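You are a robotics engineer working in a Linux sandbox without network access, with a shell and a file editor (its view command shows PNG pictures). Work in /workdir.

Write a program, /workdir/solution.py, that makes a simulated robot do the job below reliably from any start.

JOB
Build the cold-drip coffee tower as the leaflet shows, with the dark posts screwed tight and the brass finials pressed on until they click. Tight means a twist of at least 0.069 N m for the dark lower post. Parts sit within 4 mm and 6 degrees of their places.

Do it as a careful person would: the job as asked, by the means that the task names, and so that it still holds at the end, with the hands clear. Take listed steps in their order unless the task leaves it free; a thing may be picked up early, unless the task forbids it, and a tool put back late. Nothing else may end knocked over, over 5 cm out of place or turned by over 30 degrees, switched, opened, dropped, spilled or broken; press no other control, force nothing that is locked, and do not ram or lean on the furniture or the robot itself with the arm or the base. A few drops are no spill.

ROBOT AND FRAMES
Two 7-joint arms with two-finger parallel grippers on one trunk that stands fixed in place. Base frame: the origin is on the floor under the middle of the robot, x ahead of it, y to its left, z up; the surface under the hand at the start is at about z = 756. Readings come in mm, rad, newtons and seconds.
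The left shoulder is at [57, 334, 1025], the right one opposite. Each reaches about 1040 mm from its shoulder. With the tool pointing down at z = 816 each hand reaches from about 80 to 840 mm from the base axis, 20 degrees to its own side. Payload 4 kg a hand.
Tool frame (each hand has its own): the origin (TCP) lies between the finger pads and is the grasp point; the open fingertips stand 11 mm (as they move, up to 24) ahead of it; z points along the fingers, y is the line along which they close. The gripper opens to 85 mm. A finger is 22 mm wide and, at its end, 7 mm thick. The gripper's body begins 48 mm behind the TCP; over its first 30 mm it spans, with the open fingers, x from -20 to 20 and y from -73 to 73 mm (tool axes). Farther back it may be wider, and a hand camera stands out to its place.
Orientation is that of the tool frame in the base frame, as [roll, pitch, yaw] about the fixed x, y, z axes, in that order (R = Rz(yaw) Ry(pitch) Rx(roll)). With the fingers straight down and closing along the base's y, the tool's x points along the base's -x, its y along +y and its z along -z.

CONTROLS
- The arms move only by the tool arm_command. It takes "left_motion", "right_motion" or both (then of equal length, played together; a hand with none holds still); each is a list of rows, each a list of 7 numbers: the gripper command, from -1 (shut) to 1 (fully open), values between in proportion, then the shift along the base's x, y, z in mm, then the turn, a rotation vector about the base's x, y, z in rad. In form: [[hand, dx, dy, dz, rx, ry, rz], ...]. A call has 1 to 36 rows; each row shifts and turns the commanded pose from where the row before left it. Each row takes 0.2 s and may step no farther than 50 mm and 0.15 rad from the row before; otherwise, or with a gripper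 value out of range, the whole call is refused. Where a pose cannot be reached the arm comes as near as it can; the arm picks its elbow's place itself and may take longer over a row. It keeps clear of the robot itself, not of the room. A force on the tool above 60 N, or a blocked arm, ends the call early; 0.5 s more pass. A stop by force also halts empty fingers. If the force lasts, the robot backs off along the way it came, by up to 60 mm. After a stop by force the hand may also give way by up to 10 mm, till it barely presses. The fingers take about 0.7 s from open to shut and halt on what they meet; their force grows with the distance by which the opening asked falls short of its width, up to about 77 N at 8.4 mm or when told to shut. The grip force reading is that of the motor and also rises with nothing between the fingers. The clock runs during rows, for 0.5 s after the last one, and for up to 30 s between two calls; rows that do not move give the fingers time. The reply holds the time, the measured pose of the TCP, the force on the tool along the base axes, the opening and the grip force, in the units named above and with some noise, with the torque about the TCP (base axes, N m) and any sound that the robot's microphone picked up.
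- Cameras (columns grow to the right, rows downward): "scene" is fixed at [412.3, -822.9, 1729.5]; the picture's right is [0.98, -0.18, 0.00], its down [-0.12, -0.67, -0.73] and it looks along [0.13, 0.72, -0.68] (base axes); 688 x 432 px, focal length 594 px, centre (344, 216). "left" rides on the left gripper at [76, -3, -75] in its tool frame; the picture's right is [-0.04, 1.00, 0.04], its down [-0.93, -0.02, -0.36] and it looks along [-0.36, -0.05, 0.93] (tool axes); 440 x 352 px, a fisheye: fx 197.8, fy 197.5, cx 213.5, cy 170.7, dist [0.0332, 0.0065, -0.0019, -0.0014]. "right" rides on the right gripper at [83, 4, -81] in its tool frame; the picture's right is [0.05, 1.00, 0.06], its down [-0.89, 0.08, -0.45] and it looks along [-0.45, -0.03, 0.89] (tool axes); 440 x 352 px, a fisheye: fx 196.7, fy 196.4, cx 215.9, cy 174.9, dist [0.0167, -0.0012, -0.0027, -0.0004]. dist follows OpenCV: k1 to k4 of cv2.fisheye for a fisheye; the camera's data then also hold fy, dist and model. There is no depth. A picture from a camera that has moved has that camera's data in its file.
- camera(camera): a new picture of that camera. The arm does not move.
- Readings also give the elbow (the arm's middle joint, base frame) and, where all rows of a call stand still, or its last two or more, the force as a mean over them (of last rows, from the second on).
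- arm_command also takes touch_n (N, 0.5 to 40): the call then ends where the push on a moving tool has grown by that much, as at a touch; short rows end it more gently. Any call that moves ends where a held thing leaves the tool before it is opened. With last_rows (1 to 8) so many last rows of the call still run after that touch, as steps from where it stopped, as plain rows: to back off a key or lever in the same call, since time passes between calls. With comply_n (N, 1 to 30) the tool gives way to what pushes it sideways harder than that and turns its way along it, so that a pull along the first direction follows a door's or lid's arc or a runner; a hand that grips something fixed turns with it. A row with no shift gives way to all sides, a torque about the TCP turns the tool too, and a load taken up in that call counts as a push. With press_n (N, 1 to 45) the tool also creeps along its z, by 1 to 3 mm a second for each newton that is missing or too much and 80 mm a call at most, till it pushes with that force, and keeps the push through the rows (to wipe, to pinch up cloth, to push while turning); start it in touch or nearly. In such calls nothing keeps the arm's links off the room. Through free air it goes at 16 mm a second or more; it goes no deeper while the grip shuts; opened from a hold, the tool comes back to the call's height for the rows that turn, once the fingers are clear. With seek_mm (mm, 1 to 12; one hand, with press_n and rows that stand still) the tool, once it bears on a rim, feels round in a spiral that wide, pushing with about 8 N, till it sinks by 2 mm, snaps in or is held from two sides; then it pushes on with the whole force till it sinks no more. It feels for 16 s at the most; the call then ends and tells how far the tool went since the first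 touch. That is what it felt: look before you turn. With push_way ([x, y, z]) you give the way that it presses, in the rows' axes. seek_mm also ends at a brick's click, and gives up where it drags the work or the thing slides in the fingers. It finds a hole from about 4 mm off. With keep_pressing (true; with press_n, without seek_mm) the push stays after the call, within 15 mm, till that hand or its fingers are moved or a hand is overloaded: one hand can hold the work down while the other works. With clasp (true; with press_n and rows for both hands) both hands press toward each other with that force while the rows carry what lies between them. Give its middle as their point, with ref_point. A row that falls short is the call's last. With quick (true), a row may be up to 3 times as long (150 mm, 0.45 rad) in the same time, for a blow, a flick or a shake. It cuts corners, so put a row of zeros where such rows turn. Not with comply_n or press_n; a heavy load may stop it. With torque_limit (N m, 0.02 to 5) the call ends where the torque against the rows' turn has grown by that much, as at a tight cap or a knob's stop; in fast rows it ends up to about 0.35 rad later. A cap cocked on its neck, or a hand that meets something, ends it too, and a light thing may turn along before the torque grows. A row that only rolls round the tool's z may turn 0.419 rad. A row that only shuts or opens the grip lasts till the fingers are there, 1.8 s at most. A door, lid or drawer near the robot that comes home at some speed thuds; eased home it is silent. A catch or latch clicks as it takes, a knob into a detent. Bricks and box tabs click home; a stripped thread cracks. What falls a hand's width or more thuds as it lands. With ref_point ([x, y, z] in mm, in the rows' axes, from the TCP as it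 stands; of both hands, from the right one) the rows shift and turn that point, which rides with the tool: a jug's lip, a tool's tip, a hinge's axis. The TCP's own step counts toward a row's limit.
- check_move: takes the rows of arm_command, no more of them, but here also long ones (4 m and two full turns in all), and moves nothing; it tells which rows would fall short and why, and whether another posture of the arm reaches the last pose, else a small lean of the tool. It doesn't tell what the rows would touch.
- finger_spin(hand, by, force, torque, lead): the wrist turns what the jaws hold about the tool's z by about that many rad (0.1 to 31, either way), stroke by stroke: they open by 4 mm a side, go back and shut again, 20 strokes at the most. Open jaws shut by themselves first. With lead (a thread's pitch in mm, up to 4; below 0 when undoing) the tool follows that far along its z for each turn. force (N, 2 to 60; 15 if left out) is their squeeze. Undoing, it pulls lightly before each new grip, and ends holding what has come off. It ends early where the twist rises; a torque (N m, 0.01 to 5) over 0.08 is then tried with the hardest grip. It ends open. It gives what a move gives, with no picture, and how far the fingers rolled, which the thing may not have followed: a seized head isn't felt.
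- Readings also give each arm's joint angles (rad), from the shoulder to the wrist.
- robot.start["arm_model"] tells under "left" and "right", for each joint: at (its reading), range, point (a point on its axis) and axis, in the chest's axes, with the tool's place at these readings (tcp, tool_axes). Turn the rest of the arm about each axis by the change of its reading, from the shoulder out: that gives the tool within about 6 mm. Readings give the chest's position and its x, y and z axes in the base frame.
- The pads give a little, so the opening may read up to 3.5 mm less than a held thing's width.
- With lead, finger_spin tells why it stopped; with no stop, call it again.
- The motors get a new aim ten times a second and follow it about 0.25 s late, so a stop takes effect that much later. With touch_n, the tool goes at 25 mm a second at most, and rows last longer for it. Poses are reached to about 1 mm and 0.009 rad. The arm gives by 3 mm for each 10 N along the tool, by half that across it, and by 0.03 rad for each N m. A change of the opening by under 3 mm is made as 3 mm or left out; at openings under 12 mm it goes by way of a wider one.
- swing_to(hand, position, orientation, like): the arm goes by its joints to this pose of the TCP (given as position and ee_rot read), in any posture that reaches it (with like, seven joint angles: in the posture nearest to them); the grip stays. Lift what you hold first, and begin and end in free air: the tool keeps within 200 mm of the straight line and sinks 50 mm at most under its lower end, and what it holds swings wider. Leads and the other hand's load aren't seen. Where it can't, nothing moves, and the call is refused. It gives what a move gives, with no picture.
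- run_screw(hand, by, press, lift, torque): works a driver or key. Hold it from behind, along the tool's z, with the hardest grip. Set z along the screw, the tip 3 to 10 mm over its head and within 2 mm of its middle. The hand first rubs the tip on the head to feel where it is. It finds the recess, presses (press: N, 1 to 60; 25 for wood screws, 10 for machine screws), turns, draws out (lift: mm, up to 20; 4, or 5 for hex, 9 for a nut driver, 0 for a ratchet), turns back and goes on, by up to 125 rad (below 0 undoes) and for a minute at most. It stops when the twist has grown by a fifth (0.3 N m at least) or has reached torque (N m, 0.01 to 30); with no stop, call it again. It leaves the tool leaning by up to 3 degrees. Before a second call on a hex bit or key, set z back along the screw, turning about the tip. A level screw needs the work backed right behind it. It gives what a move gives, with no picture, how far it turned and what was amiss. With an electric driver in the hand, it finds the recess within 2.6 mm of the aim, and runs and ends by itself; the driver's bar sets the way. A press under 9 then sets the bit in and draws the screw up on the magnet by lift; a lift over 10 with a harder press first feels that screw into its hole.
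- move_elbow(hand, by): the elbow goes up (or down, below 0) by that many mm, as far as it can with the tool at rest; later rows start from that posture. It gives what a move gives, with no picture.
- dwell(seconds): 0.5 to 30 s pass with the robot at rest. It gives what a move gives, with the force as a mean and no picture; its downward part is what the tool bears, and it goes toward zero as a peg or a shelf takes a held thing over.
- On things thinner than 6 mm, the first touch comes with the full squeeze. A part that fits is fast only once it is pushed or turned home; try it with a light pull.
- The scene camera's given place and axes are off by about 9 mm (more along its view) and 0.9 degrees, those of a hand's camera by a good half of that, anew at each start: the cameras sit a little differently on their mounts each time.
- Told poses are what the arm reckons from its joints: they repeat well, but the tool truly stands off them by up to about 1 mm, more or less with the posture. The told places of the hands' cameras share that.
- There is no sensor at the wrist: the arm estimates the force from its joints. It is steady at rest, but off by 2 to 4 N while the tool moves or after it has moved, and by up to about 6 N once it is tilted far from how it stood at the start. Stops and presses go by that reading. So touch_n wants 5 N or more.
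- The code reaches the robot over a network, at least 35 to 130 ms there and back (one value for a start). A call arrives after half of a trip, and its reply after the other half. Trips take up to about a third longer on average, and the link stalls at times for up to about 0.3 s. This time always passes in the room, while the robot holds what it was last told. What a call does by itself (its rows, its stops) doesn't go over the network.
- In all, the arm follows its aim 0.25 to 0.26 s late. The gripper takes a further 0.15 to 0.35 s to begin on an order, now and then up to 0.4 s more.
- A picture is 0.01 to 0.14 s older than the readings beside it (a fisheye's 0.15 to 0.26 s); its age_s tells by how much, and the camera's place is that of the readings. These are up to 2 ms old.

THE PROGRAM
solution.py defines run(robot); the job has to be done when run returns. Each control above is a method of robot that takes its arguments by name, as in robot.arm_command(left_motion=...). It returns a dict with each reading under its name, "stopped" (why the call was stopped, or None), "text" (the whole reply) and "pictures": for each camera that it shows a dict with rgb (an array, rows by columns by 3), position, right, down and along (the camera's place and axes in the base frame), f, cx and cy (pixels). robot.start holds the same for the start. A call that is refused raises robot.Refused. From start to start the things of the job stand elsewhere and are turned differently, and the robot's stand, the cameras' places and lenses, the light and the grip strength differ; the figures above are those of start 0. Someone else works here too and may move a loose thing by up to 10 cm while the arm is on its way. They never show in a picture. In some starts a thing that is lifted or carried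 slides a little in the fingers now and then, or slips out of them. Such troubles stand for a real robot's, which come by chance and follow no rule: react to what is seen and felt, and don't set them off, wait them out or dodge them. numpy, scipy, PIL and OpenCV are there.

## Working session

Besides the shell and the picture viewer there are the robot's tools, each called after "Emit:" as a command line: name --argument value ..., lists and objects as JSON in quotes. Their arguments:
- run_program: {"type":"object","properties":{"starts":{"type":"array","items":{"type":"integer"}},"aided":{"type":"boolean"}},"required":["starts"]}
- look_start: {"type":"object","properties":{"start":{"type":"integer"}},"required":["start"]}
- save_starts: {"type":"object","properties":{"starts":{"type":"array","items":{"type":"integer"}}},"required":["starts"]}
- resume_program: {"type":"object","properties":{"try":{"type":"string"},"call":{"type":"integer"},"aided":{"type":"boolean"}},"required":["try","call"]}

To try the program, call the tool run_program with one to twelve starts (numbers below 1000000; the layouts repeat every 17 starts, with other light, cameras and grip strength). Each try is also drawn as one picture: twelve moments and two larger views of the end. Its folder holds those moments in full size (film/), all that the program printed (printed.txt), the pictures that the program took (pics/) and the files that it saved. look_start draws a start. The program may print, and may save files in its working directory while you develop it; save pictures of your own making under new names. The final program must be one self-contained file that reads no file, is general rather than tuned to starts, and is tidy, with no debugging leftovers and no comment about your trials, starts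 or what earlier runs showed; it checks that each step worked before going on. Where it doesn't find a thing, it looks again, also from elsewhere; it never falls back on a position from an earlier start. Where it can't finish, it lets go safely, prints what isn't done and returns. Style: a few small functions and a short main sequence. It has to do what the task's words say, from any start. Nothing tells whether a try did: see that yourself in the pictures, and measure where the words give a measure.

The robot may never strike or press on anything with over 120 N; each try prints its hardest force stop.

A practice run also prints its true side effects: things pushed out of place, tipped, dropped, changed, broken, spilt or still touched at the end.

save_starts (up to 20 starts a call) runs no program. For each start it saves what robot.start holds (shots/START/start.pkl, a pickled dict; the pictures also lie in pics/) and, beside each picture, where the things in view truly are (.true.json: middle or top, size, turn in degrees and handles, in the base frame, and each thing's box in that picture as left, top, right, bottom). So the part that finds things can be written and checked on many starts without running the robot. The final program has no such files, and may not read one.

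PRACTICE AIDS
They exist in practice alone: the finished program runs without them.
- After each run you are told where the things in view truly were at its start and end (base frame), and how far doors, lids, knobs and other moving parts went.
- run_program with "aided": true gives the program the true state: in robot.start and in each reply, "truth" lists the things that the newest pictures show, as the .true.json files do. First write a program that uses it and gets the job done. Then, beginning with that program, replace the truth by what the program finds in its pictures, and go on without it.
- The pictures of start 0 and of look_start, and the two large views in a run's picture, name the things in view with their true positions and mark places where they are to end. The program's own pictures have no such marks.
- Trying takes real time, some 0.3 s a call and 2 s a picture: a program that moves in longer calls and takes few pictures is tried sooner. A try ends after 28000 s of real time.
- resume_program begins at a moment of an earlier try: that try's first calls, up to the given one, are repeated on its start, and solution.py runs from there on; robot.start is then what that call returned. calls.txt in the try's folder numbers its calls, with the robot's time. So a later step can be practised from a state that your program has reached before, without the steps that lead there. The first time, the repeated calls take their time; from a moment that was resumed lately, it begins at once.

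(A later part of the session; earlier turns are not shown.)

```bash
cd /workdir && wc -l src/*.py && cat src/a_parts.py src/b_view.py src/c_find.py
```

```text
  251 src/a_parts.py
  141 src/b_view.py
  195 src/c_find.py
  163 src/d_arm.py
  283 src/e_bench.py
  109 src/f_work.py
  377 src/g_steps.py
 1519 total
"""Builds the cold-drip coffee tower.

Every part is a solid of revolution. Parts are found by fitting their outlines to pictures from the
hand cameras, which are first calibrated against each other's views. Lengths are in mm, angles in rad.
"""
import copy
import functools
import itertools
import re
from contextlib import suppress
from dataclasses import dataclass, replace

import cv2
import numpy as np
from scipy.linalg import block_diag
from scipy.optimize import least_squares
from scipy.spatial.transform import Rotation

X, Y, UP = np.eye(3)


def unit(v):
    return v / (np.linalg.norm(v, axis=-1, keepdims=True) + 1e-12)


def turn(rotvec):
    return Rotation.from_rotvec(rotvec).as_matrix()


def rotvec(R):
    return Rotation.from_matrix(R).as_rotvec()


def swing(axis):
    """The shortest rotation vector that takes the vertical to `axis`."""
    side = np.cross(UP, axis) + 1e-9 * X
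    return unit(side) * np.arctan2(np.linalg.norm(side, axis=-1), axis[..., 2])[..., None]


def heading(angle):
    return np.stack([np.cos(angle), np.sin(angle), np.zeros_like(angle)], -1)


def grid(*ranges):
    return np.stack(np.meshgrid(*ranges, indexing="ij"), -1).reshape(-1, len(ranges)).astype(float)


# ---------------------------------------------------------------- the parts

BRASS, DARK, PALE, GLASS, WHITE, BLACK = range(6)

# Sections from the foot up, at the kit's nominal size: bottom, top, bottom radius, top radius, material.
SECTIONS = {
    "base": [(4, 18.5, 84.2, 84.9, DARK), (18.5, 20.5, 84.9, 82.9, DARK)],
    "stud": [(1, 11.7, 2.8, 2.8, BRASS)],
    "dark post": [(0, 20.6, 8.1, 8.1, BRASS), (20.6, 106, 8.1, 8.1, DARK), (106, 142.5, 3.4, 3.4, BRASS)],
    "pale post": [(0, 108, 8.3, 8.3, PALE), (108, 126.3, 3.4, 3.4, BRASS)],
    "shelf": [(0, 9.2, 77.1, 77.4, DARK)],
    "carafe": [(0, 3.5, 30.5, 33.5, GLASS), (3.5, 45.5, 33.5, 33.6, GLASS), (45.5, 61.5, 33.6, 22, GLASS),
               (61.5, 77.2, 22, 22.2, GLASS)],
    "funnel": [(0, 10.4, 17.5, 18, WHITE), (10.4, 24.8, 25.2, 25.6, WHITE)],
    "chamber": [(0, 3, 17.5, 20.2, GLASS), (3, 18, 20.2, 20.2, GLASS), (18, 70, 27, 27, GLASS),
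                (70, 80, 27.6, 27.6, BRASS)],
    "filter": [(0, 5.3, 15, 16.2, WHITE), (5.3, 78, 1.9, 1.9, WHITE), (78, 91.3, 6, 6, BLACK)],
    "finial": [(0, 14.3, 9.5, 9.5, BRASS), (14.3, 19.5, 9.5, 7, BRASS), (19.5, 23.2, 7, 1, BRASS)],
    "globe": [(0, 3.5, 16.5, 19.5, GLASS), (3.5, 15, 19.5, 19.5, GLASS), (15, 24, 26.6, 34.3, GLASS),
              (24, 35, 34.3, 40.2, GLASS), (35, 52, 40.2, 40.5, GLASS), (52, 62, 40.5, 35.5, GLASS),
              (62, 73, 35.5, 25, GLASS), (73, 89.2, 25, 25.5, GLASS)],
    "lid": [(0, 7, 21, 21.5, DARK), (7, 12.3, 26.3, 26.2, DARK), (12.3, 27.5, 7.8, 7.8, BRASS)],
}
CORNERS = 62.2 * heading(np.arange(3) * 2 * np.pi / 3)

# Rings, rims and holes on a part's faces: x, y, z, radius, half the ring's thickness,
# and the sine of the least elevation from which it shows (below zero: from underneath).
MARKS = {
    "base": [(0, 0, 24.2, 37.3, -2.2, 0.2), (0, 0, 24.2, 37.3, 2.2, 0.2)],
    "shelf": [(0, 0, 7.4, 21.4, 0, 0.2)] + [(x, y, 8.5, 4.5, 0, 0.3) for x, y, _ in CORNERS],
    "funnel": [(0, 0, 24.8, 25.5, 0, 0.2), (0, 0, 4, 4.2, 0, 0.82)],
    "finial": [(0, 0, 0, 4, 0, -0.35)],
}


@dataclass(eq=False)
class Part:
    kind: str
    foot: np.ndarray
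    R: np.ndarray
    scale: float

    @property
    def axis(self):
        return self.R[:, 2]

    @property
    def sections(self):
        return np.array(SECTIONS[self.kind]) * ([self.scale] * 4 + [1])

    @property
    def height(self):
        return SECTIONS[self.kind][-1][1] * self.scale

    @property
    def radius(self):
        return self.sections[:, 2:4].max()

    @property
    def bulk(self):
        """Radius of a sphere about the middle that holds the part."""
        return np.hypot(self.radius, self.height / 2)

    @property
    def middle(self):
        return self.foot + self.axis * self.height / 2

    @property
    def lowest(self):
        s = self.sections
        return self.foot[2] + (s[:, :2] * self.axis[2] - s[:, 2:4] * np.hypot(*self.axis[:2])).min()

    @property
    def highest(self):
        s = self.sections
        return self.foot[2] + (s[:, :2] * self.axis[2] + s[:, 2:4] * np.hypot(*self.axis[:2])).max()

    @property
    def upright(self):
        return self.axis[2] > 0.998

    def surface(self):
        """Points spread over the part's sides."""
        rings = [(z0 + t * (z1 - z0), r0 + t * (r1 - r0)) for z0, z1, r0, r1, _ in SECTIONS[self.kind]
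                 for t in np.linspace(0, 1, 2 + int((z1 - z0) / 15))]
        return self.at(np.vstack([z * UP + r * heading(np.linspace(0, 2 * np.pi, 5 + int(r / 3))[1:]) for z, r in rings]))

    def at(self, point):
        """Where a point of the nominal part is."""
        return self.foot + np.asarray(point) * self.scale @ self.R.T

    def moved(self, shift, R=np.eye(3), about=np.zeros(3)):
        return replace(self, foot=about + shift + R @ (self.foot - about), R=R @ self.R)

    def resting(self, R, level):
        """The part turned about its middle to the axes R, and put on a level."""
        turned = self.moved(0, R @ self.R.T, self.middle)
        return turned.moved((level - turned.lowest) * UP)

    def shift_to(self, other):
        """How far the part's surface moves at the most on going to another pose."""
        return np.linalg.norm(other.surface() - self.surface(), axis=1).max()

    def distance(self, points):
        """Distance of points from the part's outside; below zero within it."""
        q = (points - self.foot) @ self.R
        rho, z = np.hypot(q[..., 0], q[..., 1])[..., None], q[..., 2:]
        z0, z1, r0, r1, _ = self.sections.T
        side = (rho - r0 - (r1 - r0) * np.clip((z - z0) / (z1 - z0), 0, 1)) * (z1 - z0) / np.hypot(z1 - z0, r1 - r0)
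        end = np.maximum(z0 - z, z - z1)
        return (np.hypot(side.clip(0), end.clip(0)) + np.maximum(side, end).clip(None, 0)).min(-1)

    def material_seen(self, eye, points, before=False):
        """The material that the rays from `eye` through (or only up to) `points` meet first; -1 for none."""
        e, d = (eye - self.foot) @ self.R, unit(points - eye) @ self.R
        z0, z1, r0, r1, material = self.sections.T
        dx, dy, dz = d[..., :1], d[..., 1:2], d[..., 2:] + 1e-9
        slope, flat = (r1 - r0) / (z1 - z0), dx * dx + dy * dy + 1e-12
        nearest = -(e[0] * dx + e[1] * dy) / flat
        miss = np.hypot(e[0] + nearest * dx, e[1] + nearest * dy)
        deepest = nearest + slope * dz * miss / np.sqrt(flat * np.maximum(flat - (slope * dz) ** 2, 1e-12))
        t0, t1 = (z0 - e[2]) / dz, (z1 - e[2]) / dz
        end = np.linalg.norm(points - eye, axis=-1, keepdims=True) - 3 if before else np.inf
        first, last = np.minimum(t0, t1).clip(0), np.maximum(t0, t1).clip(None, end)
        t = np.clip(deepest, first, last)
        hit = (np.hypot(e[0] + t * dx, e[1] + t * dy) < r0 + slope * (e[2] + t * dz - z0)) & (first < last)
        return np.where(hit.any(-1), material[np.where(hit, t0 + t1, np.inf).argmin(-1)], -1).astype(int)

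    def outline(self, eye):
        """Points on the edges that show from `eye`, and the directions across these edges."""
        e = (eye - self.foot) @ self.R
        sections = self.sections
        curves = [circle(e, 0, 0, z, r) for z, r in np.unique(sections[:, [0, 2, 1, 3]].reshape(-1, 2), axis=0)]
        for z0, z1, r0, r1, _ in sections:
            cos = (r0 + (r1 - r0) * (e[2] - z0) / (z1 - z0)) / (np.hypot(e[0], e[1]) + 1e-9)
            for sign in (-1, 1) if abs(cos) < 1 else ():
                out = heading(np.arctan2(e[1], e[0]) + sign * np.arccos(cos))
                start, along = r0 * out + z0 * UP, (r1 - r0) * out + (z1 - z0) * UP
                across = np.cross(along, unit(start - e))
                n = 1 + int(np.linalg.norm(across) / 2.5)
                curves.append((start + np.outer(np.arange(0.5, n) / n, along), np.tile(unit(across), (n, 1))))
        count = sum(len(points) for points, _ in curves)
        curves += [circle(e, *np.multiply(mark, self.scale))
                   for *mark, least in MARKS.get(self.kind, []) if unit(e - mark[:3])[2] / least > 1]
        points, across = (np.vstack(rows) @ self.R.T for rows in zip(*curves))
        points += self.foot
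        one, other = self.material_seen(eye, np.array([points + 0.2 * across, points - 0.2 * across]))
        shows = (one != other) | (np.arange(len(points)) >= count)
        return points[shows], across[shows]


def circle(eye, x, y, z, radius, thickness=0):
    """Points on the edge of a level ring as seen from `eye`, and the directions across that edge."""
    angles = np.linspace(0, 2 * np.pi, int(8 * np.sqrt(radius)), endpoint=False)
    points = [x, y, z] + radius * heading(angles)
    across = unit(np.cross(heading(angles + np.pi / 2), points - eye))
    return points + thickness * across, across


def studs(base):
    return [Part("stud", base.at(corner + 21 * UP), base.R, base.scale) for corner in CORNERS]


class Box:
    """An obstacle that spans from `low` to `high` in the axes `R` at `origin`."""

    def __init__(self, origin, R, low, high):
        self.middle, self.R, self.half = origin + R @ np.add(low, high) / 2, R, np.subtract(high, low) / 2
        self.bulk = np.linalg.norm(self.half)

    def distance(self, points):
        return np.linalg.norm((abs((points - self.middle) @ self.R) - self.half).clip(0), axis=-1)


# ---------------------------------------------------------------- the hand's shape

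def fingertip(opening):
    """How far the fingertips stand ahead of the TCP."""
    return np.sqrt(57 ** 2 - (opening / 2 - 5.5) ** 2) - 32.5


def balls(start, end, half_width, radius):
    """A strip of spheres (x, y, z, radius) from one (y, z) to another in the tool frame."""
    steps = np.linspace(start, end, 1 + int(np.ceil(np.linalg.norm(np.subtract(end, start)) / (1.3 * radius))))
    xs = np.linspace(radius - half_width, half_width - radius, 1 + int(np.ceil(1.5 * (half_width / radius - 1))))
    return [(x, y, z, radius) for x in xs for y, z in steps]


def hand_spheres(opening, lens):
    """Spheres that fill the gripper, its camera at `lens` and the wrist, in the tool frame."""
    y, tip = opening / 2, fingertip(opening)
    knuckle = (min(62, 53 + opening / 5), -66 - opening / 4.5)
    finger = np.array(balls((y + 3.5, tip - 3), (y + 3.5, tip - 8), 11.5, 3.5)
                      + balls((y + 7, tip - 13), (y + 7, tip - 36), 11.5, 7)
                      + balls((y + 7, tip - 45), (y + 24, tip - 51), 14, 7)
                      + balls((y + 24, tip - 51), knuckle, 14, 8)
                      + balls((y + 7, tip - 47), (13, -75), 20, 7)
                      + balls((0, -64), (26, -78), 21, 16))
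    rest = ([(0, 0, z, 42) for z in range(-135, -310, -34)]
            + [(-45, y, z, 16) for y in (-7, 7) for z in (-95, -112)]
            + [(62, y, -161, 23) for y in (-28, 0, 28)]
            + [(lens[0] + 7, lens[1], lens[2] - 17, 26)])
    return np.vstack([finger, finger * [1, -1, 1, 1], rest])


# ---------------------------------------------------------------- pictures

class View:
    """A picture from a hand camera. `error` is that camera's mounting error: a shift and a turn in its own axes."""

    def __init__(self, picture, tool, opening, error):
        self.picture, self.tool, self.opening = picture, tool, opening
        told = np.array([picture["right"], picture["down"], picture["along"]]).T
        self.told = np.array(picture["position"], float), Rotation.from_matrix(told).as_matrix()
        self.smooth = cv2.GaussianBlur(picture["rgb"].astype(np.float32), (0, 0), 0.6) + 12
        self.likeness = self.gilt = None
        self.correct(error)

    def camera(self, error):
        eye, R = self.told
        return eye + R @ error[:3], R @ turn(error[3:])

    def correct(self, error):
        self.error, (self.eye, self.R) = error, self.camera(error)
        self.open = np.zeros(self.smooth.shape[:2], np.float32)
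        cv2.circle(self.open, (round(self.picture["cx"]), round(self.picture["cy"])), 213, 1, -1)
        spheres = hand_spheres(self.opening, np.zeros(3))
        spheres = spheres[spheres[:, 3] < 20]
        centres = self.tool[0] + spheres[:, :3] @ self.tool[1].T
        sizes = 260 * spheres[:, 3] / np.linalg.norm(centres - self.eye, axis=1) + 4
        for (u, v), size in zip(self.project(centres), sizes):
            cv2.circle(self.open, (round(u), round(v)), round(size), 0, -1)

    def classify(self, board):
        """Rates each pixel's likeness to each material; points on the board give the light's colour."""
        tone = np.log(self.smooth) @ OPPONENT
        seen = sample(tone, self.project(board[self.shows(board)]))
        seen = seen if len(seen) > 20 else tone[self.open > 0]
        tone -= np.median(seen[seen[:, 0] >= np.percentile(seen[:, 0], 40)], 0)
        self.gilt = np.tanh(2 * tone[..., 2:] + 3 * tone[..., :1].clip(0))  # shows brass evenly, glints and all
        odds = []
        for mean, trend, spread in COLOURS:
            root = np.linalg.cholesky(np.outer(trend, trend) + np.diag(spread) ** 2)
            off = (((tone - mean) @ np.linalg.inv(root).T) ** 2).sum(-1)
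            odds.append((1 + off / 8) ** -5.5 / np.linalg.det(root))
        self.likeness = np.dstack(np.sqrt(odds[:BLACK + 1] / np.max(odds, 0)) * self.open).astype(np.float32)

    def shows(self, points, others=()):
        """Which points lie in the picture, hidden neither by the hand nor by other parts."""
        visible = sample(self.open, self.project(points)) > 0.99
        for other in others if len(points) else ():
            sight = unit(points - self.eye)
            if np.linalg.norm(np.cross(sight, other.middle - self.eye), axis=1).min() < other.bulk:
                hidden = other.material_seen(self.eye, points, before=True)
                visible &= hidden < 0
        return visible

    def stretch(self, angle):
        return np.polyval([*self.picture["dist"][::-1], 1], angle * angle)

    def project(self, points):
        q, p = (points - self.eye) @ self.R, self.picture
        off = np.hypot(q[..., 0], q[..., 1]) + 1e-9
        angle = np.minimum(np.arctan2(off, q[..., 2]), 1.6)
        return q[..., :2] * (angle * self.stretch(angle) / off)[..., None] * [p["f"], p["fy"]] + [p["cx"], p["cy"]]

    def rays(self, pixels):
        """Directions through pixels, in the camera's axes."""
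        p = self.picture
        q = (pixels - [p["cx"], p["cy"]]) / [p["f"], p["fy"]]
        angle = off = np.linalg.norm(q, axis=-1, keepdims=True)
        for _ in range(8):
            angle = off / self.stretch(angle)
        return np.concatenate([unit(q) * np.sin(angle), np.cos(angle)], -1)


# Turns log RGB into lightness, redness and yellowness.
OPPONENT = np.array([[1 / 3, 1, 0.5], [1 / 3, -1, 0.5], [1 / 3, 0, -1]], np.float32)

# Mean, main trend and spread of each material's colour beside the board's; then board, table and all else.
COLOURS = [
    ((-0.48, 0.11, 0.48), (-0.24, 0.06, 0.20), (0.22, 0.05, 0.05)),
    ((-0.77, 0.10, -0.02), (-0.14, 0.04, 0.08), (0.18, 0.035, 0.04)),
    ((-0.38, 0.09, 0.16), (-0.25, 0.035, 0.08), (0.22, 0.025, 0.04)),
    ((0.05, -0.15, -0.22), (-0.05, 0.03, 0.05), (0.14, 0.025, 0.04)),
    ((0.10, -0.11, -0.27), (-0.15, 0.03, 0.06), (0.23, 0.02, 0.04)),
    ((-0.80, -0.08, -0.25), (-0.12, 0.04, 0.09), (0.25, 0.025, 0.05)),
    ((-0.05, 0.00, 0.01), (-0.10, 0.018, 0.035), (0.15, 0.016, 0.025)),
    ((0.12, -0.01, -0.04), (-0.11, 0.03, 0.11), (0.18, 0.05, 0.05)),
    ((-0.30, 0.00, 0.00), (0.00, 0.00, 0.00), (1.00, 0.40, 0.60)),
]


def sample(image, pixels):
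    flat = pixels.reshape(-1, 2).astype(np.float32)
    padded = np.pad(flat, ((0, 256 - len(flat) % 256), (0, 0))).reshape(-1, 256, 2)
    values = cv2.remap(image, padded, None, cv2.INTER_LINEAR).reshape(-1, *image.shape[2:])
    return values[:len(flat)].reshape(pixels.shape[:-1] + image.shape[2:])


def features(view):
    grey = cv2.cvtColor(view.picture["rgb"], cv2.COLOR_RGB2GRAY)
    sift = cv2.SIFT_create(contrastThreshold=0.01, enable_precise_upscale=True)
    keys, patterns = sift.detectAndCompute(grey, view.open.astype(np.uint8))
    return view.rays(np.array([k.pt for k in keys])), np.sqrt(patterns / patterns.sum(1, keepdims=True))


def mismatch(pair, error):
    """By how many pixels the matched rays of two views miss each other."""
    (eye_a, Ra), (eye_b, Rb) = pair[0].camera(error), pair[1].camera(error)
    a, b, baseline = pair[2] @ Ra.T, pair[3] @ Rb.T, unit(eye_b - eye_a)
    na, nb = np.cross(baseline, a), np.cross(baseline, b)
    return pair[0].picture["f"] * (na * b).sum(1) / np.sqrt((na * na + nb * nb).sum(1))


def calibrate(views):
    """The mounting error with which the views of one camera agree best, and their matched rays."""
    error, pairs = np.zeros(6), []
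    for (one, (rays_a, a)), (other, (rays_b, b)) in itertools.combinations([(v, features(v)) for v in views], 2):
        if np.linalg.norm(one.eye - other.eye) > 30:
            found = [m for m, second in cv2.BFMatcher().knnMatch(a, b, k=2) if m.distance < 0.82 * second.distance]
            a, b = rays_a[[m.queryIdx for m in found]], rays_b[[m.trainIdx for m in found]]
            likely = abs(mismatch((one, other, a, b), error)) < 15
            pairs.append((one, other, a[likely], b[likely]))
    for tolerance in (4, 1.2, 0.4):
        error = least_squares(lambda e: np.concatenate([mismatch(pair, e) for pair in pairs]), error,
                              loss="cauchy", f_scale=tolerance, x_scale=[1, 1, 1, 0.003, 0.003, 0.003]).x
    for view in views:
        view.correct(error)
    return error, pairs



def triangulate(pairs):
    """The points in which matched rays meet."""
    points = []
    for pair in pairs:
        one, other = pair[:2]
        a, b = pair[2] @ one.R.T, pair[3] @ other.R.T
        normal = np.cross(a, b)
        parallax = np.linalg.norm(normal, axis=1) + 1e-9
        depth = (np.cross(other.eye - one.eye, b) * normal).sum(1) / parallax ** 2
        good = (abs(mismatch(pair, one.error)) < 0.7) & (parallax > 0.15) & (depth > 100)
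        points.append(one.eye + depth[good, None] * a[good])
    return np.vstack(points)

# ---------------------------------------------------------------- fitting and finding

def edges(view, group, others, reach):
    """Looks for the picture's edges within `reach` pixels of a group's outline.

    Gives the outline points, their pixel shift for each mm, the edges' offsets and how surely each is an edge.
    """
    outlines = []
    for part in group:
        points, across = part.outline(view.eye)
        visible = view.shows(points, [other for other in (*group, *others) if other is not part])
        outlines.append((points[visible], across[visible]))
    points, across = map(np.vstack, zip(*outlines))
    pixels = view.project(points)
    slopes = view.project(points[:, None] + np.eye(3)) - pixels[:, None]
    along = unit(np.einsum("ni,nij->nj", np.cross(across, points - view.eye), slopes))
    normal = along[:, ::-1] * [1, -1]
    offsets = np.arange(-round(2 * reach) - 2, round(2 * reach) + 3) / 2
    line = pixels[:, None] + offsets[:, None] * normal[:, None]
    lines = np.array([line - 0.8 * along[:, None], line + 0.8 * along[:, None]])
    if group[0].kind == "finial":
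        (one, other), weight = sample(view.gilt, lines), 1.25
    else:
        one, other = sample(view.smooth, lines) @ OPPONENT
        weight = [1, 1.5, 1.3] / ((one + other)[..., :1].mean(1, keepdims=True) / 2 + 10)
    strength = np.linalg.norm(((one + other)[:, 2:] - (one + other)[:, :-2]) / 2 * weight, axis=-1)
    askew = np.linalg.norm((one - other)[:, 1:-1] / 1.6 * weight, axis=-1)
    before, here, after = strength[:, :-2], strength[:, 1:-1], strength[:, 2:]
    peaks = here * (here >= before) * (here >= after)
    best = np.arange(len(points)), (np.sqrt(peaks) * np.exp(-0.7 * (offsets[2:-2] / reach) ** 2)).argmax(1)
    fine = 0.25 * (before - after)[best] / ((before + after - 2 * here)[best] - 1e-9)
    sure = peaks[best] ** 2 / (peaks[best] ** 2 + 4 * askew[:, 1:-1][best] ** 2 + 0.035 ** 2)
    return points, np.einsum("nij,nj->ni", slopes, normal), offsets[2:-2][best[1]] + fine.clip(-0.3, 0.3), sure


# How far a fit may go: shifts along x, y and z, turns about them, and the change of size.
FREE = (20, 20, 20, 0.5, 0.5, 0.5, 1e-6)
SLIDING = (20, 20, 0.05, 1e-5, 1e-5, 0.5, 1e-6)
SIZING = (20, 20, 20, 1e-5, 1e-5, 0.5, 0.05)
NUDGED = (2, 2, 0.05, 1e-5, 1e-5, 0.003, 1e-6)
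HELD = (1, 1, 1, 0.01, 0.01, 0.01, 1e-6)
SEATED = (5, 5, 5, 0.1, 0.1, 1e-5, 1e-6)


def fit(group, views, others, freedom, reach=3, axes=np.eye(3), trust=0):
    """Moves a group of parts as one until its outline lies on the views' edges.

    Also gives the share of the outline that does, which tends to `trust` where little of it shows.
    """
    stiffness = block_diag(axes, axes, 1) / freedom
    total, prior = np.zeros(7), stiffness @ stiffness.T
    while True:
        centre, matrix, vector, supported, counted = group[0].middle, prior.copy(), -prior @ total, 0.3 * trust, 0.3
        for view in views:
            points, slope, offset, sure = edges(view, group, others, max(reach, 1.5))
            rows = np.c_[slope, np.cross(points - centre, slope), (slope * (points - centre)).sum(1)]
            weight = sure / (1 + (offset / (0.6 * max(reach, 1.5))) ** 2) ** 2 * 200 / (len(points) + 50)
            matrix += rows.T * weight @ rows
            vector += rows.T * weight @ offset
            supported += (sure / (1 + (offset / 1.1) ** 4)).sum() / (len(points) + 30)
            counted += len(points) / (len(points) + 30)
        step = np.linalg.solve(matrix, vector) * 1.3
        total += step
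        group = [part.moved(step[:3] + step[6] * (part.foot - centre), turn(step[3:6]), centre) for part in group]
        group = [replace(part, scale=part.scale * (1 + step[6])) for part in group]
        reach *= 0.9 if np.linalg.norm(step[:3]) > 0.7 else 0.75
        if reach < 1:
            return group, supported / counted


@functools.cache
def probes(kind):
    """Points in and round a nominal part, the material that each tests for, and what its presence counts."""
    found = []
    sections = SECTIONS[kind]
    sizes = [np.sqrt((z1 - z0 + r0) * r0) for z0, z1, r0, _, _ in sections]
    for (z0, z1, r0, r1, material), size in zip(sections, sizes):
        n = int(np.ceil(16 * size / sum(sizes)))
        beside = 1.1 * max(s[2] for s in sections if s[4] == material) + 7
        for t in np.arange(0.5, n) / n:
            out, height, r = heading(1.2 * len(found)), (z0 + t * (z1 - z0)) * UP, r0 + t * (r1 - r0)
            found += [(*(height + max(r - 5, 0) * out), material, 1), (*(height - beside * out), material, -0.6)]
    found = np.array(found)
    return found[:, :3], found[:, 3].astype(int), found[:, 4] * 2 / len(found)


def likeness(views, points):
    """How much the points look like each material, as a mean over the views, near ones counting more."""
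    total, weights = 0, 0.15
    for view in views:
        pixels, weight = view.project(points), 1 / (1 + (((points - view.eye) / 350) ** 2).sum(-1) ** 2)
        total = total + weight[..., None] * sample(view.likeness, pixels)
        weights = weights + weight * sample(view.open, pixels)
    return (total / weights[..., None]).astype(np.float32)


def nearest_views(views, point, count=7):
    showing = [view for view in views if view.shows(point + grid([-15, 15], [-15, 15], [0])).any()]
    return sorted(showing, key=lambda view: np.linalg.norm(view.eye - point))[:count]


def with_best_turn(part, views):
    """A base or shelf turned so that its three corners lie on the studs or holes."""
    angles = np.radians(np.arange(0, 360, 2))
    height = 27 if part.kind == "base" else 8
    ring = [part.at(r * heading(angles) + height * UP) for r in (62, 51, 72)]
    if part.kind == "base":
        signal = likeness(views, ring[0])[:, BRASS]
    else:
        signal = 0
        for view in views:
            on, inner, outer = (np.log(sample(view.smooth, view.project(r)).mean(-1) + 1) for r in ring)
            signal = signal + view.shows(ring[0]) * np.minimum(abs(on - inner), abs(on - outer)).clip(0, 0.4)
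    signal = signal.reshape(3, -1).sum(0)
    best = angles[(signal + 0.7 * (np.roll(signal, 1) + np.roll(signal, -1))).argmax()]
    return replace(part, R=part.R @ turn(best * UP))


class Space:
    """A box over the table, cut into cells whose colours are known from the views."""
    CELL = 4

    def __init__(self, views, low, high):
        self.views, self.low = views, np.array(low)
        xs, ys, zs = (np.arange(a, b, self.CELL) for a, b in zip(low, high))
        self.cells = np.array([likeness(views, grid(xs, ys, [z])).T.reshape(-1, len(xs), len(ys)) for z in zs])

    def matches(self, part):
        """The shifts over the table at which the part's colours agree best with the cells, and how well."""
        points, materials, counts = probes(part.kind)
        cells = np.round((part.at(points) - [*part.middle[:2], self.low[2]]) / self.CELL).astype(int)
        agreement = sum(np.float32(count) * np.roll(self.cells[np.clip(k, 0, len(self.cells) - 1), material], (-i, -j), (0, 1))
                        for (i, j, k), material, count in zip(cells, materials, counts))
        i, j = np.nonzero((agreement > 0.1) & (agreement == cv2.dilate(agreement, np.ones((5, 5)))))
        return (self.low + self.CELL * np.c_[i, j, i] - part.middle) * [1, 1, 0], agreement[i, j]

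    def guesses(self, kind, scale, levels, axes, known):
        """Likely poses of a part that rests on one of the levels with one of the axes, the best first."""
        found = []
        for level, R in itertools.product(levels, turn(swing(axes))):
            part = Part(kind, np.zeros(3), R, scale).resting(R, level)
            shifts, scores = self.matches(part)
            found.append((part.middle + shifts, np.tile(part.axis, (len(scores), 1)), scores))
        middles, axes, scores = map(np.concatenate, zip(*found))
        for other in known:
            scores[other.distance(middles) < 3] = 0
        while scores.any():
            k = scores.argmax()
            yield Part(kind, middles[k] - axes[k] * part.height / 2, turn(swing(axes[k])), scale)
            apart, askew = (np.linalg.norm(rows - rows[k], axis=1) for rows in (middles, axes))
            scores[apart < 10 + part.radius] *= 0.93
            scores[apart + askew * part.bulk < 7 + 0.3 * part.radius] = 0


def refine(part, views, others, freedom):
    """Fits one part to the views that show it best, and rates the result by its edges and its colours."""
    views = nearest_views(views, part.middle)
    if not views:
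        return part, 0
    (part,), support = fit([part], views, others, freedom, 3 + part.radius / 15)
    if part.kind in ("base", "shelf"):
        part = with_best_turn(part, views)
        (part, *_), support = fit([part] + (studs(part) if part.kind == "base" else []), views, others, freedom, 2.5)
    points, materials, counts = probes(part.kind)
    colour = likeness(views, part.at(points))[np.arange(len(points)), materials] @ counts
    return part, support * np.clip(colour / 0.3, 0, 1)


def kind_of_post(post, views, others):
    """Tells the posts apart by the dark one's brass ferrule and longer pin, which show in any light."""
    heights, radii = np.array([(7, 13, 137), (45, 75, 119)]), np.array([7, 7, 1])
    contrasts = [[0], [0], [0]]
    for view in nearest_views(views, post.middle):
        facing = unit((view.eye - post.foot) @ post.R * [1, 1, 0])
        for found, pair, radius in zip(contrasts, heights.T, radii):
            points = post.at(np.outer(pair, UP) + radius * facing)
            if view.shows(points, others).all():
                found.append(np.subtract(*sample(view.gilt, view.project(points))[:, 0]))
    return "dark post" if np.dot([np.median(found) for found in contrasts], [1, 1, 2]) > 0 else "pale post"


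def leaflet_box(points):
    """The leaflet and the room behind it, from points of which most lie on its face."""
    a, b, c = points[np.random.default_rng(0).integers(len(points), size=(3, 600))]
    near = abs(((points - a[:, None]) * unit(np.cross(b - a, c - a))[:, None]).sum(-1)) < 4
    near[np.linalg.norm(np.cross(b - a, c - a), axis=1) < 500] = False
    points = points[near[near.sum(1).argmax()]]
    middle = points.mean(0)
    normal = np.linalg.svd(points - middle, full_matrices=False)[2][2]
    normal *= np.sign(normal[2])
    along = unit(np.cross(UP, normal))
    R = np.array([along, np.cross(normal, along), normal]).T
    low, high = np.percentile((points - middle) @ R, [0.3, 99.7], axis=0) * [1, 1, 0]
    return Box(middle, R, low - [35, 150, 150], high + [35, 50, 0])
```

```bash
cd /workdir && cat src/d_arm.py src/e_bench.py
```

```text
# ---------------------------------------------------------------- the arms

SHOULDER, UPPER_ARM, FOREARM, HAND = np.array([60, 330, 1025]), 420.8, 314.4, 309
DOWN = np.diag([-1.0, 1, -1])


class Setback(Exception):
    """A step did not go as planned."""


def attitude(yaw, tilt):
    """The tool pointing down, turned about the vertical and tilted about the line along which it closes."""
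    return turn(np.multiply.outer(yaw, UP)) @ DOWN @ turn(np.multiply.outer(tilt, Y))


def gap_between(pose, other):
    return np.linalg.norm(pose[0] - other[0]) + 100 * np.linalg.norm(pose[1] - other[1])


class Arm:
    """One arm. A pose is a pair: the TCP's position and the tool's rotation matrix; a path is a pair of arrays."""

    def __init__(self, robot, side):
        self.robot, self.side = robot, side
        self.mirror = np.array([1, 1 if side == "left" else -1, 1])
        scene = robot.start["pictures"]["scene"]
        rests = np.array([(340, 540, 1180), (215, 640, 1180)]) * self.mirror
        self.rest = min(rests, key=lambda rest: unit(rest + 100 * UP - scene["position"]) @ scene["along"]), attitude(np.pi, 0)
        self.grip = self.opening = 85  # the width that is asked for now, and the one at which the fingers let go
        self.camera_error, self.aim, self.snaps = np.zeros(6), None, 0
        self.load = self.image = None  # the part that is held, in the tool frame: as it lies and as it appears
        self.read(robot.start)
        self.lens = (robot.start["pictures"][side]["position"] - self.position) @ self.R

    @property
    def holds(self):
        return self.width > self.grip + 3

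    def read(self, reply):
        """Takes the readings, and keeps the reckoned aim within the arm's accuracy of them."""
        self.position, self.angles = (np.array(reply[f"{self.side}_{key}"]) for key in ("position", "joint angles"))
        self.R = Rotation.from_euler("xyz", reply[f"{self.side}_ee_rot"]).as_matrix()
        self.width = reply[f"{self.side}_width"]
        self.snaps += bool(re.search("heard.*(snap|click)", reply["text"]))
        position, R = (self.position, self.R) if self.aim is None or reply["stopped"] else self.aim
        self.aim = (self.position + 0.8 * (position - self.position).clip(-0.5, 0.5),
                    turn(0.8 * rotvec(R @ self.R.T).clip(-0.0045, 0.0045)) @ self.R)

    def call(self, control, **arguments):
        """Uses one of the robot's controls; gives why it was stopped, if it was."""
        try:
            reply = getattr(self.robot, control)(**arguments)
        except self.robot.Refused as refusal:
            self.aim = self.position, self.R
            raise Setback(f"{control} was refused: {refusal}") from refusal
        self.read(reply)
        return reply["stopped"] or ""

    def follow(self, poses, **options):
        """Goes through poses, one in each row, up to their end or to a stop."""
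        for first in range(0, len(poses), 36):
            rows = []
            for position, R in poses[first:first + 36]:
                rows.append([self.grip / 42.5 - 1, *(position - self.aim[0]), *rotvec(R @ self.aim[1].T)])
                self.aim = position, R
            stopped = self.call("arm_command", **{f"{self.side}_motion": np.array(rows).tolist()}, **options)
            if stopped:
                break
        return stopped

    def move(self, position, step, **options):
        return self.follow(list(zip(*self.path(self.aim, (position, self.aim[1]), step))), **options)

    def reach(self, *poses):
        """Moves through free air from pose to pose, and makes sure of coming to rest at the last."""
        rows = []
        for start, end in zip((self.aim, *poses), poses):
            if gap_between(start, end) > 0.3:
                rows += [*zip(*self.path(start, end)), end]
        stopped = rows and self.follow(rows + rows[-1:])
        if stopped or gap_between((self.position, self.R), poses[-1]) > 8:
            raise Setback(stopped or "the arm fell short")

    def push(self, rows, force, **options):
        return self.follow([self.aim] * rows, press_n=force, push_way=[0, 0, -1], **options)

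    def set_grip(self, width):
        self.grip = np.clip(width, 0, 85)
        self.follow([self.aim])

    def look(self):
        picture = self.robot.camera(camera=self.side)["pictures"][self.side]
        return View(picture, (self.position, self.R), self.width, self.camera_error)

    def tour(self, origin, axes, poses):
        """Takes views from those of the poses that are in reach, and goes back to rest."""
        views = []
        for *place, yaw, tilt in poses:
            pose = origin + axes @ (place * self.mirror), attitude(*np.radians([yaw * self.mirror[1], tilt]))
            if self.slack(*self.path(self.aim, pose)).min() > 0:
                with suppress(Setback):
                    self.reach(pose)
                    views.append(self.look())
        with suppress(Setback):
            self.reach(self.rest)
        self.untwist()
        return views

    def untwist(self):
        """Goes to rest by the joints, into the posture with the elbow up."""
        position, R = self.rest
        with suppress(Setback):
            self.call("swing_to", hand=self.side, position=position.tolist(), like=self.joints(position, R).tolist(),
                      orientation=Rotation.from_matrix(R).as_euler("xyz").tolist())

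    def unwind(self):
        """Rolls the wrist to the middle of its range."""
        position, R = self.aim
        self.follow([(position, R @ turn(-roll * self.mirror[1] * UP)) for roll in np.linspace(0, self.angles[6], 25)])

    def ease(self):
        """Brings the elbow back up; an arm that has got contorted is raised and swung to rest."""
        with suppress(Setback):
            if abs(self.angles[2]) > 1.6:
                self.move(self.position + 150 * UP, 30)
                self.untwist()
            elif abs(self.angles[2]) > 0.5:
                self.call("move_elbow", hand=self.side, by=150)

    def leaning(self, point, lean, roll):
        """The tool's rotation over a point, with the wrist leaning toward the shoulder."""
        away = unit((point - SHOULDER * self.mirror) * [1, 1, 0])
        return turn(lean * np.cross(away, UP)) @ attitude(np.arctan2(-away[1], -away[0]) + roll, 0)

    def joints(self, position, R):
        """The joint angles for a pose, with the elbow straight up."""
        x, y, z = np.moveaxis((position - HAND * R[..., 2]) * self.mirror - SHOULDER, -1, 0)
        cos = (x * x + y * y + z * z - UPPER_ARM ** 2 - FOREARM ** 2) / (2 * UPPER_ARM * FOREARM)
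        pan, elbow = np.arctan2(y, x), np.arccos(np.clip(cos, -1, 1))
        lean = np.arctan2(np.hypot(x, y), z) - np.arctan2(FOREARM * np.sin(elbow), UPPER_ARM + FOREARM * np.cos(elbow))
        W = (turn(np.multiply.outer(-lean - elbow, Y)) @ turn(np.multiply.outer(-pan, UP))
             @ (R * np.outer(self.mirror, self.mirror)))
        return np.stack([-pan, lean, 0 * pan, elbow, np.arctan2(W[..., 1, 2], W[..., 0, 2]),
                         np.arccos(W[..., 2, 2].clip(-1, 1)), np.arctan2(-W[..., 2, 1], W[..., 2, 0])], -1)

    def slack(self, position, R):
        """By how much the tightest joint stays within its comfortable range; below zero if it does not."""
        angles = self.joints(position, R)
        return np.minimum(angles - [-1.3, -0.4, -1, 0.35, -2, 0.25, -2.6], [1.25, 1.6, 1, 2.4, 2, 1.95, 2.6] - angles).min(-1)

    def path(self, start, end, step=30):
        """The straight path between two poses, on which the wrist rolls the way that its range allows."""
        ends = []
        for position, R in (start, end):
            lean, angles = swing(-R[:, 2]), self.joints(position, R)
            yaw = rotvec(turn(-lean) @ R @ DOWN)[2]
            windings = np.round((self.mirror[1] * (np.pi - angles[0] - angles[6]) - yaw) / (2 * np.pi))
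            ends.append(np.r_[position, lean, UP * (yaw + 2 * np.pi * windings)])
        shift, lean, yaw = np.linalg.norm((ends[1] - ends[0]).reshape(3, 3), axis=1)
        steps = np.linspace(*ends, 2 + int(max(shift / step, (lean + yaw) / 0.145)))[1:]
        return steps[:, :3], turn(steps[:, 3:6]) @ turn(steps[:, 6:]) @ DOWN


# ---------------------------------------------------------------- the bench

# How many there are of each loose part, and how far from upright it can come to rest.
KIT = {"shelf": (2, 0.5), "globe": (1, 2.1), "carafe": (1, 2.1), "chamber": (1, 2.1), "dark post": (3, 2),
       "lid": (1, np.pi), "funnel": (1, np.pi), "pale post": (3, 2), "filter": (1, 2), "finial": (3, 1.9)}
# The corners of the kit's board, from the middle of the base.
BOARD = np.array([(-137, -379, -50), (175, 379, 0)])

# Poses of the left hand (x, y, z, yaw and tilt in degrees) for a first look at the table; the right one mirrors them.
OVERVIEW = [(540, 220, 1000, 260, -30), (500, 180, 1000, 180, -15), (620, 120, 1000, 170, 35),
            (560, 140, 1000, 90, 25), (520, 80, 1000, 90, -30), (500, 100, 1000, 20, -35)]
# Likewise for a look at the parts beside the base, in the base's axes.
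SIDE_VIEWS = [(-20, 270, 230, 50, -10), (0, 200, 230, 110, 0), (80, 250, 230, 180, 25), (20, 300, 240, 260, 0)]


def clearance(spheres, positions, Rs, obstacles, floor):
    """For each pose, the least gap between spheres in the tool frame and the obstacles or the floor."""
    centres = positions[:, None] + spheres[:, :3] @ Rs.transpose(0, 2, 1)
    gaps = np.minimum(centres[..., 2] - floor, 100)
    for obstacle in obstacles:
        near = ((centres - obstacle.middle) ** 2).sum(-1) < (obstacle.bulk + spheres[:, 3] + 30) ** 2
        if near.any():
            gaps[near] = np.minimum(gaps[near], obstacle.distance(centres[near]))
    return (gaps - spheres[:, 3]).min(1)


def across(one, other):
    """The level distance between two points."""
    return np.linalg.norm((one - other)[..., :2], axis=-1)


class Bench:
    """The two arms, and what is known of the things on the table."""

    def __init__(self, robot):
        self.arms = [Arm(robot, side) for side in ("left", "right")]  # the one that worked last comes first
        self.home = None  # the base as it stood at first; the board goes by it
        self.table = None
        self.fixed, self.built, self.loose = [], [], []
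        self.risers = []  # where the board is not flat
        self.grasps = []  # those tried for the present step
        self.inserted = False  # whether the present step's part is in the tower

    @property
    def parts(self):
        return self.built + self.loose

    @property
    def summit(self):
        """The point on the tower's axis that is level with its top."""
        return np.r_[self.built[0].foot[:2], max(part.highest for part in self.built)]

    @property
    def levels(self):
        """The heights on which a part may rest: table, board, the risers under the shelves, and the tower's floors."""
        floors = [part.highest for part in self.built if part.kind in ("base", "shelf")]
        return [self.table, self.home.foot[2], self.home.at(11.3 * UP)[2], *floors]

    def surroundings(self, place, *ignored):
        """The floor and the obstacles for a hand at a place; the board is an obstacle for what lies beside it."""
        if place.lowest < self.home.foot[2] - 2:
            return place.lowest, self.fixed + self.besides(*ignored)
        return self.home.foot[2], self.fixed[1:] + self.besides(*ignored)

    def besides(self, *parts):
        return [other for other in self.parts if other not in parts]

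    def missing(self, kind):
        return KIT[kind][0] - sum(part.kind == kind for part in self.parts)

    def on_tower(self, part):
        return across(part.middle, self.summit) < self.home.radius

    def outward(self, part):
        return unit((part.middle - self.summit) * [1, 1, 0])

    def supposing(self, part, instead):
        """The bench as it would be with a loose part in another pose."""
        other = copy.copy(self)
        other.loose = [instead if loose is part else loose for loose in self.loose]
        return other

    # Moving about

    def nearer_arm(self, point):
        return min(self.arms, key=lambda arm: across(SHOULDER * arm.mirror, point))

    def body(self, arm):
        hand = hand_spheres(max(arm.width, arm.grip), arm.lens)
        return np.vstack([hand, np.pad(arm.load.surface(), ((0, 0), (0, 1)))]) if arm.load else hand

    def hover(self, spheres, position, R, *ignored):
        """The lowest pose straight above a given one that is clear of the tower and of any part on the board."""
        positions = position + np.outer(np.arange(0, 400, 5), UP)
        gaps = clearance(spheres, positions, R[None], self.fixed + self.besides(*ignored), self.home.at(143 * UP)[2])
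        return positions[np.argmax(np.minimum.accumulate(gaps[::-1])[::-1] > 18)], R

    def route(self, arm, position, R):
        """Poses that lead up, across and down to a pose, round what is in the way."""
        spheres = self.body(arm)
        start, end = self.hover(spheres, *arm.aim), self.hover(spheres, position, R)
        straight, least = [start, *zip(*arm.path(start, end))], min(arm.slack(*start), arm.slack(*end), 0) - 0.1
        detours = sorted(grid(range(-320, 1, 80), [0], range(0, 251, 50)), key=np.linalg.norm)
        for detour, shares in itertools.product(detours, ([0.5], [0.2], [0.8], [0.25, 0.75], [0, 1], [0, 0.6], [0.4, 1])):
            vias = [straight[round(share * (len(straight) - 1))] for share in shares if detour.any()]
            poses = [start, *[(place + detour, turned) for place, turned in vias], end]
            path = [np.concatenate(legs) for legs in zip(*map(arm.path, poses, poses[1:]))]
            if arm.slack(*path).min() > least and clearance(spheres, *path, self.fixed + self.parts, 0).min() > 14:
                return [*poses, (position, R)]
        raise Setback("there is no free way for the arm")

    def travel(self, arm, position, R):
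        """Takes a hand to a pose, with the other arm out of the way."""
        if arm is not self.arms[0]:
            self.travel(self.arms[0], *self.arms[0].rest)
            self.arms[0].untwist()
            self.arms.reverse()
        arm.reach(*self.route(arm, position, R))

    def rise(self, arm):
        """Takes a hand straight up from among the things, slowly at first."""
        top = self.hover(self.body(arm), *arm.aim)
        near = arm.aim[0] + min(top[0][2] - arm.aim[0][2], 25) * UP, arm.aim[1]
        stopped = arm.follow([*zip(*arm.path(arm.aim, near, 5)), *zip(*arm.path(near, top))])
        if stopped and arm.load:
            raise Setback(stopped)
        if not arm.load:
            arm.ease()

    # Looking

    def look(self, arm):
        view = arm.look()
        view.classify(self.home.at(grid(*np.linspace(*BOARD, 30)[1:-1, :2].T, [0])))
        return view

    def look_round(self, point, arm):
        """Three views of a point, between which a hand above it rolls; the given arm takes them if it can."""
        for arm, lean in itertools.product([arm, *self.arms], (0, 0.15, 0.3, 0.45, 0.6)):
            Rs = arm.leaning(point, lean, np.linspace(-2, 2, 9))
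            start = point - Rs[0, :, 2] * max(self.home.at(170 * UP)[2] - point[2], 45) / np.cos(lean)
            position = np.max([self.hover(self.body(arm), start, R)[0] for R in Rs], 0)
            if arm.slack(position, Rs).min() > 0.05:
                Rs, views = min(Rs[::4], Rs[::-4], key=lambda Rs: len(arm.path(arm.aim, (arm.aim[0], Rs[0]))[0])), []
                for R in Rs:
                    self.travel(arm, position, R)
                    views.append(self.look(arm))
                return views
        raise Setback("no hand can look there")

    def survey(self):
        """Calibrates the cameras and finds the base, the table, the leaflet and the loose parts."""
        views = {arm: [] for arm in self.arms}
        for arm in self.arms:
            arm.move((arm.position + arm.rest[0]) / 2 * [1, 1, 0] + 1150 * UP, 30)
            arm.untwist()
        origin, R = np.zeros(3), np.eye(3)
        for poses in (OVERVIEW, SIDE_VIEWS):
            pairs = []
            for arm in self.arms:
                views[arm] += arm.tour(origin, R, poses)
                arm.camera_error, matched = calibrate(views[arm])
                pairs += matched
            every_view = sum(views.values(), [])
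            self.home = find_base(every_view)
            origin, R = self.home.foot, self.home.R
        points = triangulate(pairs)
        u, v, z = ((points - origin) @ R).T
        self.table = origin[2] + np.median(z[(np.hypot(u, v) < 500) & (abs(z + 12) < 7)])
        self.fixed = [Box(origin, R, *BOARD * self.home.scale),
                      leaflet_box(points[(np.hypot(u, v) < 600) & (u > 150) & (abs(z - 185) < 165)])]
        self.built, self.loose = [self.home, *studs(self.home)], []
        self.search(every_view, origin + 40 * X, (340, 500))
        self.risers = [part.foot for part in self.loose if part.kind == "shelf"]

    def follow_tower(self, arm):
        """Looks where the tower stands now, as it slides and turns easily; gives the views."""
        views = self.look_round(self.summit, arm)
        finds, foot = [fit(self.built, views, self.loose, SLIDING, 5)], self.built[0].foot
        if rating(finds[0]) < 0.52:
            moves = list(grid([-9, 0, 9], [-9, 0, 9], [-0.12, 0, 0.12]))
            with suppress(Setback):
                shift = find_base(views).foot - foot
                moves += [(*shift[:2], angle) for angle in np.arange(-1.5, 0.6, 0.15)]
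            for x, y, angle in moves:
                guess = [part.moved(x * X + y * Y, turn(angle * UP), foot) for part in self.built]
                finds.append(fit(guess, views, self.loose, SLIDING, 5))
        built, support = max(finds, key=rating)
        log("tower", built[0].foot - self.built[0].foot, np.degrees(rotvec(built[0].R @ self.built[0].R.T))[2], support, truth_error(built[0]))  #DBG
        if support < 0.3:
            raise Setback("the tower does not look as it should")
        self.built = built
        return views

    def revisit(self, point, arm):
        """Looks from near at the loose parts round a point, and there for those that are missing."""
        low, high = BOARD * self.home.scale * 0.85
        above_board = self.home.foot + self.home.R @ np.clip((point - self.home.foot) @ self.home.R, low, high)
        views = self.look_round(np.r_[above_board[:2], point[2]], arm)
        for part in [part for part in self.loose if across(part.middle, point) < 130]:
            seen, score = self.settle(part, views)
            log("  revisit", part.kind, seen.foot - part.foot, score, truth_error(seen), quiet=score > 0.4 and part.upright)  #DBG
            self.loose.remove(part)
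            if score > 0.3:
                self.loose.append(seen)
        self.search(views, point, (170, 170))

    def hunt(self, point):
        """Goes over the table, from a point outward, as long as any part is missing."""
        for place in sorted(self.home.at(grid([-60, 150], [-300, -140, 150, 330], [0])), key=lambda p: across(p, point)):
            if any(map(self.missing, KIT)):
                with suppress(Setback):
                    self.revisit(place, self.nearer_arm(place))

    def search(self, views, centre, half):
        """Searches a rectangle of the table for the parts that are missing: first standing, then in any pose."""
        if not any(map(self.missing, KIT)):
            return
        space = Space(views, [*centre[:2] - half, self.table - 2], [*centre[:2] + half, self.summit[2] + 125])
        for kind in filter(self.missing, KIT):
            self.take_best(space, kind, UP[None], 0.5)
        for kind in filter(self.missing, KIT):
            z = np.arange(1, np.cos(KIT[kind][1]), -1 / 120)
            self.take_best(space, kind, heading(2.4 * np.arange(len(z))) * np.sqrt(1 - z * z)[:, None] + np.outer(z, UP), 0.36)
            self.take_best(space, kind, UP[None], 0.36)

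    def take_best(self, space, kind, axes, least):
        """Accepts the best finds of a kind that neither float nor lie within other parts."""
        count, freedom = (8, SLIDING) if len(axes) == 1 else (16, FREE)
        guesses = space.guesses(kind, self.home.scale, self.levels, axes, self.fixed[1:] + self.parts)
        finds = [refine(guess, space.views, self.parts, freedom)
                 for guess in itertools.islice(guesses, count * (self.missing(kind) + 1))]
        for part, score in sorted(finds, key=rating, reverse=True):
            if self.missing(kind) and score > least - 0.1 and self.possible(part):
                part, score = self.settle(part, space.views)
                in_doubt = "post" in kind and self.missing("dark post") and self.missing("pale post")
                if score > least and (not in_doubt or kind_of_post(part, space.views, self.parts) == kind):
                    log("  found", part.kind, part.middle, np.degrees(np.arccos(min(1, part.axis[2]))), score, truth_error(part), quiet=score > 0.5 and part.upright and len(self.built) == 4)  #DBG
                    self.loose.append(part)

    def possible(self, part, *ignored):
        outer, inner = (min(other.distance(points).min() for other in self.besides(*ignored))
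                        for points in (part.surface(), 0.7 * part.surface() + 0.3 * part.middle))
        return (inner > -1 and (outer < 5 or self.table - 4 < part.lowest < self.home.foot[2] + 16)
                and part.axis[2] > np.cos(KIT[part.kind][1]) - 0.1)

    def settle(self, part, views):
        """The best of the ways in which a part seen there may rest, with its rating; leaning counts against it."""
        round_about = heading(np.arctan2(*part.axis[1::-1]) + np.arange(8) * np.pi / 4)
        leaning = [part.axis, -part.axis, *unit(UP + 0.37 * round_about)]
        levels = [level for level in self.levels if abs(level - part.lowest) < 14] or [part.lowest]
        finds = [(part, 0)]
        for axes, freedom, penalty in (([UP], SLIDING, 0), (round_about, SLIDING, 0.02), (leaning, FREE, 0.04 + 1.5 / part.bulk)):
            for axis, level in itertools.product(axes, levels):
                if not part.upright or axis[2] > 0.5 or part.kind == "finial":
                    seen, score = refine(part.resting(turn(swing(axis)), level), views, self.besides(part), freedom)
                    finds.append((seen, (score - penalty) * self.possible(seen, part)))
            if part.upright and max(map(rating, finds)) > 0.57:
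                break
        return max(finds, key=rating)


def rating(candidate):
    return candidate[1]


def least_turn(R):
    """The smallest turn about the vertical that does to the tower's three corners what R does."""
    return turn(((rotvec(R)[2] + np.pi / 3) % (2 * np.pi / 3) - np.pi / 3) * UP)


def find_base(views):
    """The base, with the kit's size and with its x axis pointing away from the robot."""
    for view in views:
        view.classify(grid(np.arange(450, 720, 15), np.arange(-300, 350, 15), [765]))
    space = Space(views, (250, -450, 740), (850, 450, 820))
    guesses = itertools.islice(space.guesses("base", 1.02, [755, 770], UP[None], []), 6)
    base, score = max((refine(guess, views, [], SIZING) for guess in guesses), key=rating, default=(None, 0))
    if score < 0.45:
        raise Setback("the base was not found")
    return replace(base, R=least_turn(base.R))
```

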